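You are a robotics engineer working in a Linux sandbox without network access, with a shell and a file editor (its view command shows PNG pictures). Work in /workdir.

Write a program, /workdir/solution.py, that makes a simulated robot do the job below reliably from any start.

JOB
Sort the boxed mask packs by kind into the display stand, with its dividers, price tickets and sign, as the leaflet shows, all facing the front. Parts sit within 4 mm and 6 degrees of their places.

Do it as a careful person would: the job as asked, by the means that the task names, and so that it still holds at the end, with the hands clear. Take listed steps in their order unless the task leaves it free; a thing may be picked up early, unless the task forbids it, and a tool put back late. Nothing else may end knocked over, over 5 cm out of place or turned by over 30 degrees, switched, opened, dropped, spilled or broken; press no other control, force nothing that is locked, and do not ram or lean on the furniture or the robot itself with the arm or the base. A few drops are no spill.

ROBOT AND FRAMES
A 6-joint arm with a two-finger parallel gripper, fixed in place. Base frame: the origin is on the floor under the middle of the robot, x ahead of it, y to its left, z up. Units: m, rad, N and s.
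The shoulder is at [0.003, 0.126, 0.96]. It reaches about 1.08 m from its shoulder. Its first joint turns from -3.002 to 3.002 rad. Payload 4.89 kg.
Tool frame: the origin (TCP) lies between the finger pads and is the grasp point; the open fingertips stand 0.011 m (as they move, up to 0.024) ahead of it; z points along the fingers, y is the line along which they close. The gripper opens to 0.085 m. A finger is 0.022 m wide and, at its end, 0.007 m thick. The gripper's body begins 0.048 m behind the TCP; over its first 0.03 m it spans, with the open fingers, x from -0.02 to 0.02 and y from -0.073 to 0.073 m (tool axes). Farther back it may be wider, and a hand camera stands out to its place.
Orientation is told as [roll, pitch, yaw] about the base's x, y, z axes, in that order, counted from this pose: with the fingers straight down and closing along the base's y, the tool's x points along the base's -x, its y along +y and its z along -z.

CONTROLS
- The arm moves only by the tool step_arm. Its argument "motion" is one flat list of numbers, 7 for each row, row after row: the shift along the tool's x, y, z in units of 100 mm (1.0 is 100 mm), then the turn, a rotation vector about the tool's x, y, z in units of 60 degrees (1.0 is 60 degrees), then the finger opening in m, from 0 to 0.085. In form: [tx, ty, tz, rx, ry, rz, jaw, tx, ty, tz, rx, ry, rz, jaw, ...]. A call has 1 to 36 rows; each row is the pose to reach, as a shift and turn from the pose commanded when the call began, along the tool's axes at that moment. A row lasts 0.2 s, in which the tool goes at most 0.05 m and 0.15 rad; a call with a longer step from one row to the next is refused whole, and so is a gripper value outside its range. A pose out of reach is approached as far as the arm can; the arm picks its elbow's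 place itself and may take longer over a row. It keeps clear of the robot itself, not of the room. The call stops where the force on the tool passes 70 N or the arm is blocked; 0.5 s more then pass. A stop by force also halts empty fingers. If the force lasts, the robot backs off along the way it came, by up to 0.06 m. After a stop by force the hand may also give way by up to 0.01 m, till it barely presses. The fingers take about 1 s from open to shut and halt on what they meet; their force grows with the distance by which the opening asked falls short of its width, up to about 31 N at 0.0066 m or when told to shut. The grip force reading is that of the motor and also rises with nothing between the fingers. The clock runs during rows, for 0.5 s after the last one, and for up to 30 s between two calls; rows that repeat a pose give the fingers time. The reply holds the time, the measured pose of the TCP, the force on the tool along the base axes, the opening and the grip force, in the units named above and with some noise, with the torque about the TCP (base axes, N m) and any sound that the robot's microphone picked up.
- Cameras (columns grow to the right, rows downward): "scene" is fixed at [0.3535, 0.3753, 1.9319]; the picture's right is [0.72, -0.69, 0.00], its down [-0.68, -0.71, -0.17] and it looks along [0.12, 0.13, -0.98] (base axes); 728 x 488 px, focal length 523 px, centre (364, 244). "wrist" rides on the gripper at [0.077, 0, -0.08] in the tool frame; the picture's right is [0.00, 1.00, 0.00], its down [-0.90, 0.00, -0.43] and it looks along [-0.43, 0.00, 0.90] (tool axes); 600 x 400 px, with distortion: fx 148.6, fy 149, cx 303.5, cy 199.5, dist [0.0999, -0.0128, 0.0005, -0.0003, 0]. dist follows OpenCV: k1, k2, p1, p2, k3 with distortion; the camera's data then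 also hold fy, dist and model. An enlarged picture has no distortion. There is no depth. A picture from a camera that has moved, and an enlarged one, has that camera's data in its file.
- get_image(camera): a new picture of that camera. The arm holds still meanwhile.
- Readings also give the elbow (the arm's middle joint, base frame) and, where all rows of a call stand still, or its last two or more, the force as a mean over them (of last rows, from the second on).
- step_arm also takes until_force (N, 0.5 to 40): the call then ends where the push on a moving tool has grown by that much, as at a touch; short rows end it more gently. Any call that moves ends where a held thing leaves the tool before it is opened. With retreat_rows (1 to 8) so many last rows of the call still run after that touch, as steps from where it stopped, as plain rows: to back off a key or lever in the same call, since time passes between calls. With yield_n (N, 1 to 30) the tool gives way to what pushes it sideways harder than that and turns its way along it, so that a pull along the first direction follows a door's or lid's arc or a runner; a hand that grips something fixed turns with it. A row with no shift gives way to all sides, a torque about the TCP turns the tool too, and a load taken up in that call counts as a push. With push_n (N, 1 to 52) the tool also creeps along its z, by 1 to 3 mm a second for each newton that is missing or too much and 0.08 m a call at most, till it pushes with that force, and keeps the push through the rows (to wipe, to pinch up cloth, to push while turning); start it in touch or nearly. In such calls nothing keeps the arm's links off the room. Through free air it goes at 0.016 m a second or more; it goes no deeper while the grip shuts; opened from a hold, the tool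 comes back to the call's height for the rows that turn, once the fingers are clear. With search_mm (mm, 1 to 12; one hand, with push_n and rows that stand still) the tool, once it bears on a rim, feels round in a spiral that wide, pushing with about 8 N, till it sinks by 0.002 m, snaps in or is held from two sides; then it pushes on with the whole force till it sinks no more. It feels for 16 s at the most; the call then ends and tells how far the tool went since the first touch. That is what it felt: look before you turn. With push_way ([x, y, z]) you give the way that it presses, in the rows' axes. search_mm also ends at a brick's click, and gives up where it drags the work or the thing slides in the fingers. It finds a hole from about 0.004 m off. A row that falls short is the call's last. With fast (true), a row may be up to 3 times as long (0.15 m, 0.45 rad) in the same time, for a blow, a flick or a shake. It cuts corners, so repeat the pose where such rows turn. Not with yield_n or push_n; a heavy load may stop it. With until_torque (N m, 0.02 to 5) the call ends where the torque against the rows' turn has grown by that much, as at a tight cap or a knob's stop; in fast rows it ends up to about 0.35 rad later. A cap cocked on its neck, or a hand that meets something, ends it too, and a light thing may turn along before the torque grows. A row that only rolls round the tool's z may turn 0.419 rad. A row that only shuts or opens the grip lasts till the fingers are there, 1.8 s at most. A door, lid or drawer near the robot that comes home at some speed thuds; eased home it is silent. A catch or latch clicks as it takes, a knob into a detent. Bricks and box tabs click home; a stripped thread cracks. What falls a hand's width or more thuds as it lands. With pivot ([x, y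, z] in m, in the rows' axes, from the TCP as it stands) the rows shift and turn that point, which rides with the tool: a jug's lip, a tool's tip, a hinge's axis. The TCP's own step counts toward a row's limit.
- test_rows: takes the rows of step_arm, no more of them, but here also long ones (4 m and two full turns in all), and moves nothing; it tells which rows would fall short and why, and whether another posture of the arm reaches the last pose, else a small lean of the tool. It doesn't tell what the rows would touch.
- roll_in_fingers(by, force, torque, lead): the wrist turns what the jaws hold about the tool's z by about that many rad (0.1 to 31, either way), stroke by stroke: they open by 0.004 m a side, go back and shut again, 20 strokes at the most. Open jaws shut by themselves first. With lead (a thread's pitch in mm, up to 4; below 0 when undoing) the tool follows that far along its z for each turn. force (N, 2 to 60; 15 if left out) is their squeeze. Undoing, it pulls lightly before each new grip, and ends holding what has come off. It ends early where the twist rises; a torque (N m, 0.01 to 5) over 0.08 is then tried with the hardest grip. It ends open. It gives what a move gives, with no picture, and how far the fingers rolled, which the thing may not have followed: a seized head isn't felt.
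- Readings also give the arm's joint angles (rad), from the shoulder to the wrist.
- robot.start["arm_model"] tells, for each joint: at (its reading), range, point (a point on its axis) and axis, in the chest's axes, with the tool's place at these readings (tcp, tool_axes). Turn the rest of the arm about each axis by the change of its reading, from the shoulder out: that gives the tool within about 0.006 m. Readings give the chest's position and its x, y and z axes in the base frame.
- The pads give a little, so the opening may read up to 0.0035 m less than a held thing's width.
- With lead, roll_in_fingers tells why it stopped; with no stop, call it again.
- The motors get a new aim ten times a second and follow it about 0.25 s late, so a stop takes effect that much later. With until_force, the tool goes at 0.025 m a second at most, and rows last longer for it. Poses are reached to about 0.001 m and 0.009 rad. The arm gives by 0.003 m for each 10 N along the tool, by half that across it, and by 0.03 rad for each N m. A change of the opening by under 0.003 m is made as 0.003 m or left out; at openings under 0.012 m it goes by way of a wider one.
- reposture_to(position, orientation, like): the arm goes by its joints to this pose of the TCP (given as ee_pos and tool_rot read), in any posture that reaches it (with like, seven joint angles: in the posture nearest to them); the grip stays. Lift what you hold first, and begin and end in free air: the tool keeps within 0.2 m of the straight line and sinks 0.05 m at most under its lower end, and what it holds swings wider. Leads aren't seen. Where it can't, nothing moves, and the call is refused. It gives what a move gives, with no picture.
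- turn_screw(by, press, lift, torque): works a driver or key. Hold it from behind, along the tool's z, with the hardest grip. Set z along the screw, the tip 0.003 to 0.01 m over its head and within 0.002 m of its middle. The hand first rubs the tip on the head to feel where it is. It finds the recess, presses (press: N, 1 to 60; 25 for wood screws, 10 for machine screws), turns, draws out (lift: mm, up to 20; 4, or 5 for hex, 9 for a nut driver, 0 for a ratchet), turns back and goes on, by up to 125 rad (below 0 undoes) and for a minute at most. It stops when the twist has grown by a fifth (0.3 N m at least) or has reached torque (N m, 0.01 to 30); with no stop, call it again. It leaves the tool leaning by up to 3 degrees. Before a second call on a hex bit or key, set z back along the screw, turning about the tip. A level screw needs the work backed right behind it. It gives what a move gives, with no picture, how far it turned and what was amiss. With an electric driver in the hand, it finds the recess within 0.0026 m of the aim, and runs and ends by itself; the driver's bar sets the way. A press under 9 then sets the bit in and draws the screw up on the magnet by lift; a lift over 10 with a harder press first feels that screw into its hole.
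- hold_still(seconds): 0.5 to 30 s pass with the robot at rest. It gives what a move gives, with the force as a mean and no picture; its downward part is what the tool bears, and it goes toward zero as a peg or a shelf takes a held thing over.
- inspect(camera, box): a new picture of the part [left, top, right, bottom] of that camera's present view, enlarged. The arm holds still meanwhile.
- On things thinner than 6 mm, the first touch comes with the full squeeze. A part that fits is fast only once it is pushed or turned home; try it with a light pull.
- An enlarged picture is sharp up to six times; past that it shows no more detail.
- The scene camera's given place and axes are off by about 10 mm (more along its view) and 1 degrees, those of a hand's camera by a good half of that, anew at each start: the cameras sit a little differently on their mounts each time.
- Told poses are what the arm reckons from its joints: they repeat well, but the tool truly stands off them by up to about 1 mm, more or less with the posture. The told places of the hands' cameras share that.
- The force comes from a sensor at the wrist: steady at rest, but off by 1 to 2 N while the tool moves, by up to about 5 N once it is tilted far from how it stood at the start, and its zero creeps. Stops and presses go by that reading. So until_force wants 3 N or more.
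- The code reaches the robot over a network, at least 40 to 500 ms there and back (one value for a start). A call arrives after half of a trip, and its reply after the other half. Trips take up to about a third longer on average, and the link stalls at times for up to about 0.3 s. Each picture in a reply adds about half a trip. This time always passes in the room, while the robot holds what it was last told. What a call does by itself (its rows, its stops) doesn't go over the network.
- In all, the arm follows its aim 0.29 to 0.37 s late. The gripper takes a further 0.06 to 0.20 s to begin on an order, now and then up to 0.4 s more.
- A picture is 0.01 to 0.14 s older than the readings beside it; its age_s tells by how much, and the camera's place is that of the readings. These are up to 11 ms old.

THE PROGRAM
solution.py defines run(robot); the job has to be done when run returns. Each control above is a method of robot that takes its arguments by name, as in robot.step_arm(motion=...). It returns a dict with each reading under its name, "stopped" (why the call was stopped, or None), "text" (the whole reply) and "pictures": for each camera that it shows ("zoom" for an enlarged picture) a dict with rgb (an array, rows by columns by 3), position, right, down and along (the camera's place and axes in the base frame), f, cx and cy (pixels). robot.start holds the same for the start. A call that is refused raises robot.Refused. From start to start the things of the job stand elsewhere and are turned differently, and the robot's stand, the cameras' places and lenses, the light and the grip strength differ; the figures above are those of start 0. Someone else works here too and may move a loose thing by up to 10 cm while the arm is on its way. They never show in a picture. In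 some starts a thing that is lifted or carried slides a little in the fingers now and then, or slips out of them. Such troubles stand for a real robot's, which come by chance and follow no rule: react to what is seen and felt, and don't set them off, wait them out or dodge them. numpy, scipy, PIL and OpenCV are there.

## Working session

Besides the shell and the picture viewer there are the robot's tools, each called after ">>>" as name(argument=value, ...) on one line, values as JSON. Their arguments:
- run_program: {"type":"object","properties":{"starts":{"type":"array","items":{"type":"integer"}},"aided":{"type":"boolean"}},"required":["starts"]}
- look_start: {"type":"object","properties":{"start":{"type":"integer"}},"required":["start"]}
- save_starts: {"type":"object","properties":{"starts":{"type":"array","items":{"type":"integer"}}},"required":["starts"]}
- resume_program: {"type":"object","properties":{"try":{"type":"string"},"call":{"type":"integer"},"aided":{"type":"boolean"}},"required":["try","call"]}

Start 0 reads:
time_s: 0.0
ee_pos: [0.4017, 0.3032, 1.0563]
tool_rot: [-0.002, -0.004, 0.0]
contact_force: [0.0, 0.0, 0.0]
torque: [0.0, 0.0, 0.0]
gripper_width: 0.0851
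gripper_force: 0.1
joint angles: [0.431, -0.11, 0.0, 1.897, 1.791, 1.574, 0.429]
elbow: [0.0151, -0.0132, 1.3822]
chest position: [-0.0, -0.0, 0.9601]
chest axes: [[1.0, 0.0, 0.0], [0.0, 1.0, 0.0], [0.0, 0.0, 1.0]]
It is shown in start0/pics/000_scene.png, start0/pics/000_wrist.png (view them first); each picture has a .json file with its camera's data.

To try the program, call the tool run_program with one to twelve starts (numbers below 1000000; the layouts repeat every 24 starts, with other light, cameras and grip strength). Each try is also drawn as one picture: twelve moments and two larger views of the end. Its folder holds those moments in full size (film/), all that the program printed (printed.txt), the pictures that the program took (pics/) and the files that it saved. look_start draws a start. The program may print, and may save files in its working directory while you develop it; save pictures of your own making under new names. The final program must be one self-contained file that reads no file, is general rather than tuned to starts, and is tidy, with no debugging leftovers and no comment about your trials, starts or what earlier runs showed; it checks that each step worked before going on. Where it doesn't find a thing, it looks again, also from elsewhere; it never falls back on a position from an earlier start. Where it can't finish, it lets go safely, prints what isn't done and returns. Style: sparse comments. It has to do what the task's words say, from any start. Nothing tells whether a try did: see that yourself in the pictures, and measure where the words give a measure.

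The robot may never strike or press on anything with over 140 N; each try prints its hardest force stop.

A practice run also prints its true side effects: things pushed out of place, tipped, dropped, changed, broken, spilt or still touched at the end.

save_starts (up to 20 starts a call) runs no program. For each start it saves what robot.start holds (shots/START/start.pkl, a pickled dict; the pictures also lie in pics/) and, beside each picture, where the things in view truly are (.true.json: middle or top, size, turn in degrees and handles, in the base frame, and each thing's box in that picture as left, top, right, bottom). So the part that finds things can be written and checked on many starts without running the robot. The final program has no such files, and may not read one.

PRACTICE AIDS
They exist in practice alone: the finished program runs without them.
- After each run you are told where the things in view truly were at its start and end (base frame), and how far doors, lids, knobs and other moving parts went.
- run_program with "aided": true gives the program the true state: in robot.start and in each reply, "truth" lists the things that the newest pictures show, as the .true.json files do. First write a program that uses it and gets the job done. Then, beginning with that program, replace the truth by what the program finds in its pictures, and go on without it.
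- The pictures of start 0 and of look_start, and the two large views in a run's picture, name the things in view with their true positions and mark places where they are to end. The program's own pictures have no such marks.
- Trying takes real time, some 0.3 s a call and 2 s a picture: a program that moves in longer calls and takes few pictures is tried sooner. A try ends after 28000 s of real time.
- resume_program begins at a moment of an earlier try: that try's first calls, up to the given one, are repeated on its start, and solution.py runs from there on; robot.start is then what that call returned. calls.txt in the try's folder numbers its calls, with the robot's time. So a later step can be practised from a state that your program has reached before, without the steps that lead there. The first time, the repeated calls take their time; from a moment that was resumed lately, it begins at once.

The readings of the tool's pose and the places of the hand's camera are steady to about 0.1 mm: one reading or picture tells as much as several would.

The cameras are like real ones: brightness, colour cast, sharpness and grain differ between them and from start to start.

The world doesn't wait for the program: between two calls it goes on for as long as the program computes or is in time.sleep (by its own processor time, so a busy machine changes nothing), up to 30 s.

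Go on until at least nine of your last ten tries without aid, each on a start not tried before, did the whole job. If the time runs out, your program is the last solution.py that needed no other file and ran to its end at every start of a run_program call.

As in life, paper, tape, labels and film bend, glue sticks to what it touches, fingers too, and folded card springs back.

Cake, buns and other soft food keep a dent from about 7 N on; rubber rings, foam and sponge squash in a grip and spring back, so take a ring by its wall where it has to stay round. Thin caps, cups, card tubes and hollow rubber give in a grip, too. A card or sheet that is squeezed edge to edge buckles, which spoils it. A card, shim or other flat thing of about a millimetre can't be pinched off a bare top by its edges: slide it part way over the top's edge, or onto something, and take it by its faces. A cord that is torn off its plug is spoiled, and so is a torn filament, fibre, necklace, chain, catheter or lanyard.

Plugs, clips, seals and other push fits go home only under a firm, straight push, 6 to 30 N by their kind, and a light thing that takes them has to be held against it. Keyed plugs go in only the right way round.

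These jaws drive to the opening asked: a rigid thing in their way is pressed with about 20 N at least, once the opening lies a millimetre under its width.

```bash
cd /workdir; ls -laR . | head -50; cat start0/pics/*.json
```

```text
.:
total 16
drwxr-xr-x  4 agent agent 4096 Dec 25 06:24 .
drwxr-xr-x 22 root  root  4096 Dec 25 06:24 ..
drwxr-xr-x  2 agent agent 4096 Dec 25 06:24 pics
drwxr-xr-x  3 agent agent 4096 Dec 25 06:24 start0

./pics:
total 8
drwxr-xr-x 2 agent agent 4096 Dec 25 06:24 .
drwxr-xr-x 4 agent agent 4096 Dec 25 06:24 ..

./start0:
total 12
drwxr-xr-x 3 agent agent 4096 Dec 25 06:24 .
drwxr-xr-x 4 agent agent 4096 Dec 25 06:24 ..
drwxr-xr-x 2 agent agent 4096 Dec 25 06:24 pics

./start0/pics:
total 808
drwxr-xr-x 2 agent agent   4096 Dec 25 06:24 .
drwxr-xr-x 3 agent agent   4096 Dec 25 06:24 ..
-rw-r--r-- 1 agent agent    195 Jan  1  1970 000_scene.json
-rw-r--r-- 1 agent agent 466931 Jan  1  1970 000_scene.png
-rw-r--r-- 1 agent agent    273 Jan  1  1970 000_wrist.json
-rw-r--r-- 1 agent agent 341337 Jan  1  1970 000_wrist.png
{"position": [0.3535, 0.3753, 1.9319], "right": [0.7219, -0.692, 0.0], "down": [-0.6816, -0.7109, -0.1734], "along": [0.12, 0.1252, -0.9848], "f": 522.8, "cx": 364.0, "cy": 244.0, "age_s": 0.096}{"position": [0.3248, 0.3025, 1.1353], "right": [-0.0003, 1.0, -0.0016], "down": [0.901, 0.001, 0.4338], "along": [0.4338, -0.0013, -0.901], "f": 148.6, "cx": 303.5, "cy": 199.5, "fy": 149.0, "dist": [0.0999, -0.0128, 0.0005, -0.0003, 0], "model": "radial", "age_s": 0.054}
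```

View /workdir/start0/pics/000_scene.png

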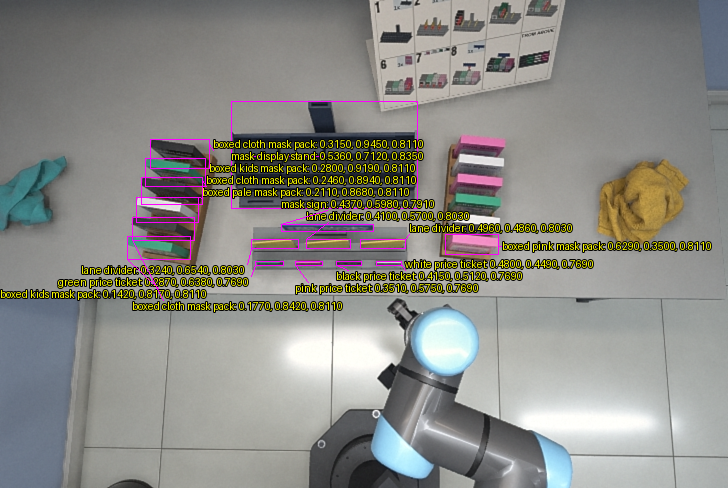

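View /workdir/start0/pics/000_wrist.png

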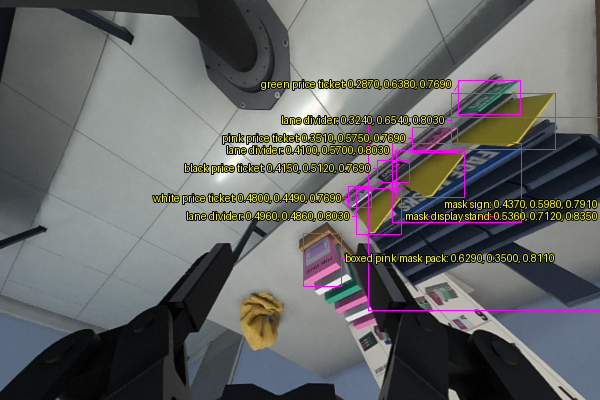

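>>> save_starts(starts=[0,1,2,3,4,5,6,7,8,9,10,11])

```text
shots/0: start.pkl, pics/000_scene.true.json, pics/000_wrist.true.json
shots/1: start.pkl, pics/000_scene.true.json, pics/000_wrist.true.json
shots/2: start.pkl, pics/000_scene.true.json, pics/000_wrist.true.json
shots/3: start.pkl, pics/000_scene.true.json, pics/000_wrist.true.json
shots/4: start.pkl, pics/000_scene.true.json, pics/000_wrist.true.json
shots/5: start.pkl, pics/000_scene.true.json, pics/000_wrist.true.json
shots/6: start.pkl, pics/000_scene.true.json, pics/000_wrist.true.json
shots/7: start.pkl, pics/000_scene.true.json, pics/000_wrist.true.json
shots/8: start.pkl, pics/000_scene.true.json, pics/000_wrist.true.json
shots/9: start.pkl, pics/000_scene.true.json, pics/000_wrist.true.json
shots/10: start.pkl, pics/000_scene.true.json, pics/000_wrist.true.json
shots/11: start.pkl, pics/000_scene.true.json, pics/000_wrist.true.json
```

>>> look_start(start=1)

```text
time_s: 0.0
ee_pos: [0.5359, 0.1654, 1.036]
tool_rot: [0.002, -0.002, 0.0]
contact_force: [0.0, 0.0, 0.0]
torque: [0.0, 0.0, 0.0]
gripper_width: 0.0852
gripper_force: 0.1
joint angles: [0.065, 0.019, 0.0, 1.827, 1.848, 1.569, 0.065]
elbow: [0.068, 0.0081, 1.385]
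chest position: [0.0001, -0.0001, 0.96]
chest axes: [[1.0, 0.0, 0.0], [0.0, 1.0, 0.0], [0.0, 0.0, 1.0]]
pictures: runs/002_start1/pics/000_scene.png, runs/002_start1/pics/000_wrist.png
```

```bash
cd /workdir; ls -R shots/0; cat shots/0/pics/000_scene.true.json; echo; python3 -c "
import pickle
d=pickle.load(open('shots/0/start.pkl','rb'))
for k,v in d.items():
    if k=='pictures':
        for c,p in v.items(): print(c,{a:(b if a!='rgb' else b.shape) for a,b in p.items()})
    else: print(k,':',v)
"; nproc; free -g; python3 -c "import cv2,scipy,numpy;print(cv2.__version__,scipy.__version__,numpy.__version__)"; pip list 2>/dev/null
```

```text
shots/0:
pics
start.pkl

shots/0/pics:
000_scene.json
000_scene.png
000_scene.true.json
000_wrist.json
000_wrist.png
000_wrist.true.json
{"time_s": 0.0, "things": [{"name": "mask display stand", "centre": [0.536, 0.712, 0.835], "size": [0.413, 0.182, 0.19], "yaw": -44.0, "tilt": 0, "foot_top_z": [0.74, 0.93], "box": [231, 101, 417, 208]}, {"name": "lane divider", "centre": [0.324, 0.654, 0.803], "size": [0.003, 0.095, 0.113], "yaw": -134.0, "tilt": 0, "foot_top_z": [0.747, 0.86], "box": [251, 239, 298, 248]}, {"name": "lane divider", "centre": [0.41, 0.57, 0.803], "size": [0.003, 0.095, 0.113], "yaw": -134.0, "tilt": 0, "foot_top_z": [0.747, 0.86], "box": [306, 239, 350, 248]}, {"name": "lane divider", "centre": [0.496, 0.486, 0.803], "size": [0.003, 0.095, 0.113], "yaw": -134.0, "tilt": 0, "foot_top_z": [0.747, 0.86], "box": [360, 239, 405, 248]}, {"name": "black price ticket", "centre": [0.415, 0.512, 0.769], "size": [0.056, 0.003, 0.044], "yaw": -44.0, "tilt": 0, "foot_top_z": [0.747, 0.791], "box": [336, 261, 361, 265]}, {"name": "green price ticket", "centre": [0.287, 0.638, 0.769], "size": [0.056, 0.003, 0.044], "yaw": -44.0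, "tilt": 0, "foot_top_z": [0.747, 0.791], "box": [255, 261, 283, 265]}, {"name": "white price ticket", "centre": [0.48, 0.449, 0.769], "size": [0.056, 0.003, 0.044], "yaw": -44.0, "tilt": 0, "foot_top_z": [0.747, 0.791], "box": [376, 261, 401, 265]}, {"name": "pink price ticket", "centre": [0.351, 0.575, 0.769], "size": [0.056, 0.003, 0.044], "yaw": -44.0, "tilt": 0, "foot_top_z": [0.747, 0.791], "box": [295, 261, 322, 265]}, {"name": "mask sign", "centre": [0.437, 0.598, 0.791], "size": [0.2, 0.004, 0.085], "yaw": -44.0, "tilt": 0, "foot_top_z": [0.749, 0.834], "box": [281, 224, 373, 231]}, {"name": "boxed kids mask pack", "centre": [0.142, 0.817, 0.811], "size": [0.094, 0.018, 0.135], "yaw": -53.0, "tilt": 0, "foot_top_z": [0.744, 0.879], "box": [127, 236, 190, 259]}, {"name": "boxed cloth mask pack", "centre": [0.177, 0.842, 0.811], "size": [0.094, 0.018, 0.135], "yaw": -53.0, "tilt": 0, "foot_top_z": [0.744, 0.879], "box": [132, 217, 194, 240]}, {"name": "boxed pale mask pack", "centre": [0.211, 0.868, 0.811], "size": [0.094, 0.018, 0.135], "yaw": -53.0, "tilt": 0, "foot_top_z": [0.744, 0.879], "box": [136, 197, 198, 222]}, {"name": "boxed cloth mask pack", "centre": [0.246, 0.894, 0.811], "size": [0.094, 0.018, 0.135], "yaw": 127.0, "tilt": 0, "foot_top_z": [0.744, 0.879], "box": [141, 177, 202, 204]}, {"name": "boxed kids mask pack", "centre": [0.28, 0.919, 0.811], "size": [0.094, 0.018, 0.135], "yaw": -53.0, "tilt": 0, "foot_top_z": [0.744, 0.879], "box": [145, 158, 205, 186]}, {"name": "boxed cloth mask pack", "centre": [0.315, 0.945, 0.811], "size": [0.094, 0.018, 0.135], "yaw": -53.0, "tilt": 0, "foot_top_z": [0.744, 0.879], "box": [150, 139, 209, 168]}, {"name": "boxed pink mask pack", "centre": [0.629, 0.35, 0.811], "size": [0.094, 0.018, 0.135], "yaw": -51.0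, "tilt": 0, "foot_top_z": [0.744, 0.879], "box": [445, 234, 498, 254]}]}
stopped : None
text : time_s: 0.0
ee_pos: [0.4017, 0.3032, 1.0563]
tool_rot: [-0.002, -0.004, 0.0]
contact_force: [0.0, 0.0, 0.0]
torque: [0.0, 0.0, 0.0]
gripper_width: 0.0851
gripper_force: 0.1
joint angles: [0.431, -0.11, 0.0, 1.897, 1.791, 1.574, 0.429]
elbow: [0.0151, -0.0132, 1.3822]
chest position: [-0.0, -0.0, 0.9601]
chest axes: [[1.0, 0.0, 0.0], [0.0, 1.0, 0.0], [0.0, 0.0, 1.0]]
time_s : 0.0
ee_pos : [0.4017, 0.3032, 1.0563]
tool_rot : [-0.002, -0.004, 0.0]
contact_force : [0.0, 0.0, 0.0]
torque : [0.0, 0.0, 0.0]
gripper_width : 0.0851
gripper_force : 0.1
joint angles : [0.431, -0.11, 0.0, 1.897, 1.791, 1.574, 0.429]
elbow : [0.0151, -0.0132, 1.3822]
chest position : [-0.0, -0.0, 0.9601]
chest axes : [[1.0, 0.0, 0.0], [0.0, 1.0, 0.0], [0.0, 0.0, 1.0]]
scene {'position': array([0.3535, 0.3753, 1.9319]), 'right': array([ 0.7219, -0.692 ,  0.    ]), 'down': array([-0.6816, -0.7109, -0.1734]), 'along': array([ 0.12  ,  0.1252, -0.9848]), 'f': 522.8, 'cx': 364.0, 'cy': 244.0, 'age_s': 0.096, 'rgb': (488, 728, 3)}
wrist {'position': array([0.3248, 0.3025, 1.1353]), 'right': array([-3.0e-04,  1.0e+00, -1.6e-03]), 'down': array([0.901 , 0.001 , 0.4338]), 'along': array([ 0.4338, -0.0013, -0.901 ]), 'f': 148.6, 'cx': 303.5, 'cy': 199.5, 'fy': 149.0, 'dist': array([ 0.0999, -0.0128,  0.0005, -0.0003,  0.    ]), 'model': 'radial', 'age_s': 0.054, 'rgb': (400, 600, 3)}
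arm_model : {'at': [0.4304, -0.10926, 0.0, 1.89717, 1.79071, 1.57429, 0.43005], 'range': [[-2.96706, 2.96706], [-1.65806, 1.95477], [0.0, 0.0], [0.03491, 2.86234], [-1.15192, 4.76475], [-2.96706, 2.96706], [-3.05433, 3.05433]], 'point': [[0.06, 0.0, 0.0], [0.0024, 0.1254, 0.0], [0.0024, 0.1254, 0.0], [0.015, -0.013, 0.4225], [0.3628, 0.1468, 0.338], [0.3098, 0.2622, 0.338], [0.4011, 0.3037, 0.2383]], 'axis': [[0.0, 0.0, 1.0], [-0.4173, 0.9088, 0.0], [0.0, 0.0, 0.0], [-0.4173, 0.9088, 0.0], [0.4173, -0.9088, 0.0], [-0.9088, -0.4173, -0.0028], [0.004, -0.002, -1.0]], 'slides': [False, False, False, False, False, False, False], 'tcp': [0.4017, 0.3034, 0.0963], 'tool_axes': [[-1.0, -0.0005, -0.004], [-0.0005, 1.0, -0.002], [0.004, -0.002, -1.0]]}
2
               total        used        free      shared  buff/cache   available
Mem:               3           0           3           0           0           3
Swap:              0           0           0
4.12.0 1.16.1 2.3.5
```

View /workdir/runs/002_start1/pics/000_scene.png

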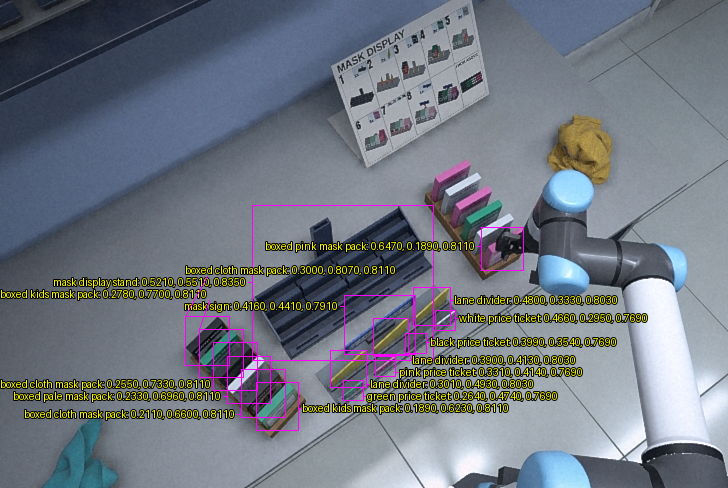

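>>> save_starts(starts=[12,13,14,15,16,17,18,19,20,21,22,23])

```text
shots/12: start.pkl, pics/000_scene.true.json, pics/000_wrist.true.json
shots/13: start.pkl, pics/000_scene.true.json, pics/000_wrist.true.json
shots/14: start.pkl, pics/000_scene.true.json, pics/000_wrist.true.json
shots/15: start.pkl, pics/000_scene.true.json, pics/000_wrist.true.json
shots/16: start.pkl, pics/000_scene.true.json, pics/000_wrist.true.json
shots/17: start.pkl, pics/000_scene.true.json, pics/000_wrist.true.json
shots/18: start.pkl, pics/000_scene.true.json, pics/000_wrist.true.json
shots/19: start.pkl, pics/000_scene.true.json, pics/000_wrist.true.json
shots/20: start.pkl, pics/000_scene.true.json, pics/000_wrist.true.json
shots/21: start.pkl, pics/000_scene.true.json, pics/000_wrist.true.json
shots/22: start.pkl, pics/000_scene.true.json, pics/000_wrist.true.json
shots/23: start.pkl, pics/000_scene.true.json, pics/000_wrist.true.json
```

```bash
cd /workdir; mkdir -p tmp; cat > tmp/mont.py <<'E'
import pickle,numpy as np,cv2,sys
for g in range(4):
    ims=[]
    for s in range(g*6,g*6+6):
        d=pickle.load(open(f'shots/{s}/start.pkl','rb'))
        im=d['pictures']['scene']['rgb'][:,:,::-1].copy()
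        p=d['pictures']['scene']
        print(s,im.shape,d['ee_pos'],d['tool_rot'],p['position'],p['along'],p['f'],d['chest position'], d['pictures']['wrist']['f'], d['pictures']['wrist']['rgb'].shape)
        im=cv2.resize(im,(728,488))
        cv2.putText(im,str(s),(5,25),0,0.9,(0,0,255),2)
        ims.append(im)
    cv2.imwrite(f'tmp/m{g}.png',np.vstack([np.hstack(ims[i:i+2]) for i in (0,2,4)]))
E
python3 tmp/mont.py
```

```text
0 (488, 728, 3) [0.4017, 0.3032, 1.0563] [-0.002, -0.004, 0.0] [0.3535 0.3753 1.9319] [ 0.12    0.1252 -0.9848] 522.8 [-0.0, -0.0, 0.9601] 148.6 (400, 600, 3)
1 (488, 728, 3) [0.5359, 0.1654, 1.036] [0.002, -0.002, 0.0] [-0.0335  0.3982  2.2485] [ 0.3937  0.0796 -0.9158] 650.6 [0.0001, -0.0001, 0.96] 148.6 (400, 600, 3)
2 (488, 728, 3) [0.5869, 0.1611, 1.1004] [0.002, 0.0, 0.0] [0.1698 0.3677 1.9326] [ 0.1955  0.1465 -0.9697] 507.5 [0.0001, 0.0002, 0.9598] 148.6 (400, 600, 3)
3 (488, 728, 3) [0.3353, 0.3381, 1.0701] [0.004, 0.0, 0.0] [0.4362 0.3316 1.9424] [ 0.0699  0.118  -0.9905] 582.2 [0.0, -0.0001, 0.96] 148.6 (400, 600, 3)
4 (488, 728, 3) [0.4147, 0.2862, 1.0499] [0.0, 0.0, 0.0] [ 0.202  -0.0162  2.2683] [ 0.1477  0.301  -0.9421] 670.4 [-0.0001, -0.0001, 0.9601] 148.6 (400, 600, 3)
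5 (488, 728, 3) [-0.0335, 0.6208, 1.0804] [0.0, -0.002, -0.002] [0.3397 0.4046 1.9435] [ 0.0527  0.0804 -0.9954] 566.4 [0.0001, -0.0, 0.96] 148.6 (400, 600, 3)
6 (488, 728, 3) [0.1631, 0.5327, 1.071] [0.0, 0.0, 0.0] [0.3334 0.375  1.9241] [ 0.1453  0.1402 -0.9794] 586.2 [-0.0001, 0.0001, 0.96] 148.6 (400, 600, 3)
7 (488, 728, 3) [0.295, 0.3475, 1.0557] [0.0, 0.0, 0.0] [0.2239 0.3955 1.9059] [ 0.2969  0.1399 -0.9446] 548.4 [-0.0001, 0.0, 0.9601] 148.6 (400, 600, 3)
8 (488, 728, 3) [0.5188, 0.2118, 1.0238] [0.0, 0.0, 0.0] [0.2008 0.3862 1.9183] [ 0.3093  0.1508 -0.9389] 523.5 [0.0001, -0.0001, 0.9601] 148.6 (400, 600, 3)
9 (488, 728, 3) [0.3923, 0.378, 1.0341] [0.0, 0.0, 0.0] [0.1984 0.6013 1.8951] [ 0.2269  0.0275 -0.9735] 443.5 [0.0, 0.0001, 0.9599] 148.6 (400, 600, 3)
10 (488, 728, 3) [0.3105, 0.3128, 1.1042] [0.002, 0.0, 0.002] [0.4485 0.1085 1.8898] [ 0.0734  0.3537 -0.9325] 577.9 [0.0001, 0.0001, 0.9599] 148.6 (400, 600, 3)
11 (488, 728, 3) [0.3759, 0.2521, 1.0277] [0.002, 0.0, 0.0] [0.32   0.3267 1.9523] [ 0.2165  0.1783 -0.9599] 668.0 [-0.0002, -0.0, 0.9599] 148.6 (400, 600, 3)
12 (488, 728, 3) [0.3872, 0.2268, 1.0927] [0.0, 0.0, 0.0] [0.2331 0.4004 1.9213] [ 0.2367  0.1598 -0.9583] 514.6 [-0.0002, -0.0002, 0.9601] 148.6 (400, 600, 3)
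13 (488, 728, 3) [0.3838, 0.475, 1.0394] [0.0, 0.0, 0.0] [0.2029 0.4707 1.9142] [ 0.1802  0.1677 -0.9692] 482.7 [0.0, 0.0, 0.9598] 148.6 (400, 600, 3)
14 (488, 728, 3) [0.2276, 0.4025, 1.0129] [0.0, 0.0, 0.0] [0.5131 0.0675 1.8985] [ 0.0253  0.355  -0.9345] 517.9 [-0.0002, -0.0, 0.9599] 148.6 (400, 600, 3)
15 (488, 728, 3) [0.1125, 0.426, 1.0687] [0.002, 0.0, 0.0] [0.3249 0.4994 1.9593] [ 0.093   0.089  -0.9917] 530.5 [-0.0, -0.0001, 0.9602] 148.6 (400, 600, 3)
16 (488, 728, 3) [0.4116, 0.4597, 1.0649] [0.0, 0.0, 0.0] [0.1287 0.0665 2.2525] [ 0.3009  0.3076 -0.9027] 670.4 [-0.0, 0.0002, 0.9601] 148.6 (400, 600, 3)
17 (488, 728, 3) [0.1158, 0.44, 1.0312] [0.0, 0.0, 0.0] [0.1562 0.4589 1.9088] [ 0.1673  0.173  -0.9706] 532.5 [0.0001, -0.0, 0.96] 148.6 (400, 600, 3)
18 (488, 728, 3) [0.5586, 0.0491, 1.0526] [0.002, 0.002, 0.0] [0.199  0.3664 1.9464] [ 0.2711  0.1432 -0.9519] 561.6 [-0.0, -0.0002, 0.9599] 148.6 (400, 600, 3)
19 (488, 728, 3) [-0.0293, 0.5602, 1.0835] [0.0, 0.0, 0.002] [ 0.2729 -0.0034  2.2242] [ 0.1766  0.3317 -0.9267] 670.4 [0.0001, 0.0, 0.9598] 148.6 (400, 600, 3)
20 (488, 728, 3) [0.5235, 0.0912, 1.1027] [0.0, 0.0, 0.0] [0.2543 0.1831 1.9061] [ 0.2049  0.2969 -0.9327] 611.5 [0.0, 0.0001, 0.96] 148.6 (400, 600, 3)
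21 (488, 728, 3) [0.0677, 0.5181, 1.0598] [0.0, 0.0, -0.002] [0.33   0.1902 1.9709] [ 0.1589  0.2366 -0.9585] 546.1 [0.0001, 0.0002, 0.96] 148.6 (400, 600, 3)
22 (488, 728, 3) [0.4554, 0.3228, 1.0419] [0.0, 0.002, 0.0] [0.3076 0.3847 1.8535] [ 0.1488  0.1761 -0.9731] 568.0 [-0.0001, -0.0, 0.9601] 148.6 (400, 600, 3)
23 (488, 728, 3) [0.0099, 0.564, 1.0584] [0.0, 0.0, 0.0] [0.1856 0.2892 1.9262] [ 0.1881  0.1662 -0.968 ] 533.0 [0.0001, 0.0, 0.9602] 148.6 (400, 600, 3)
```

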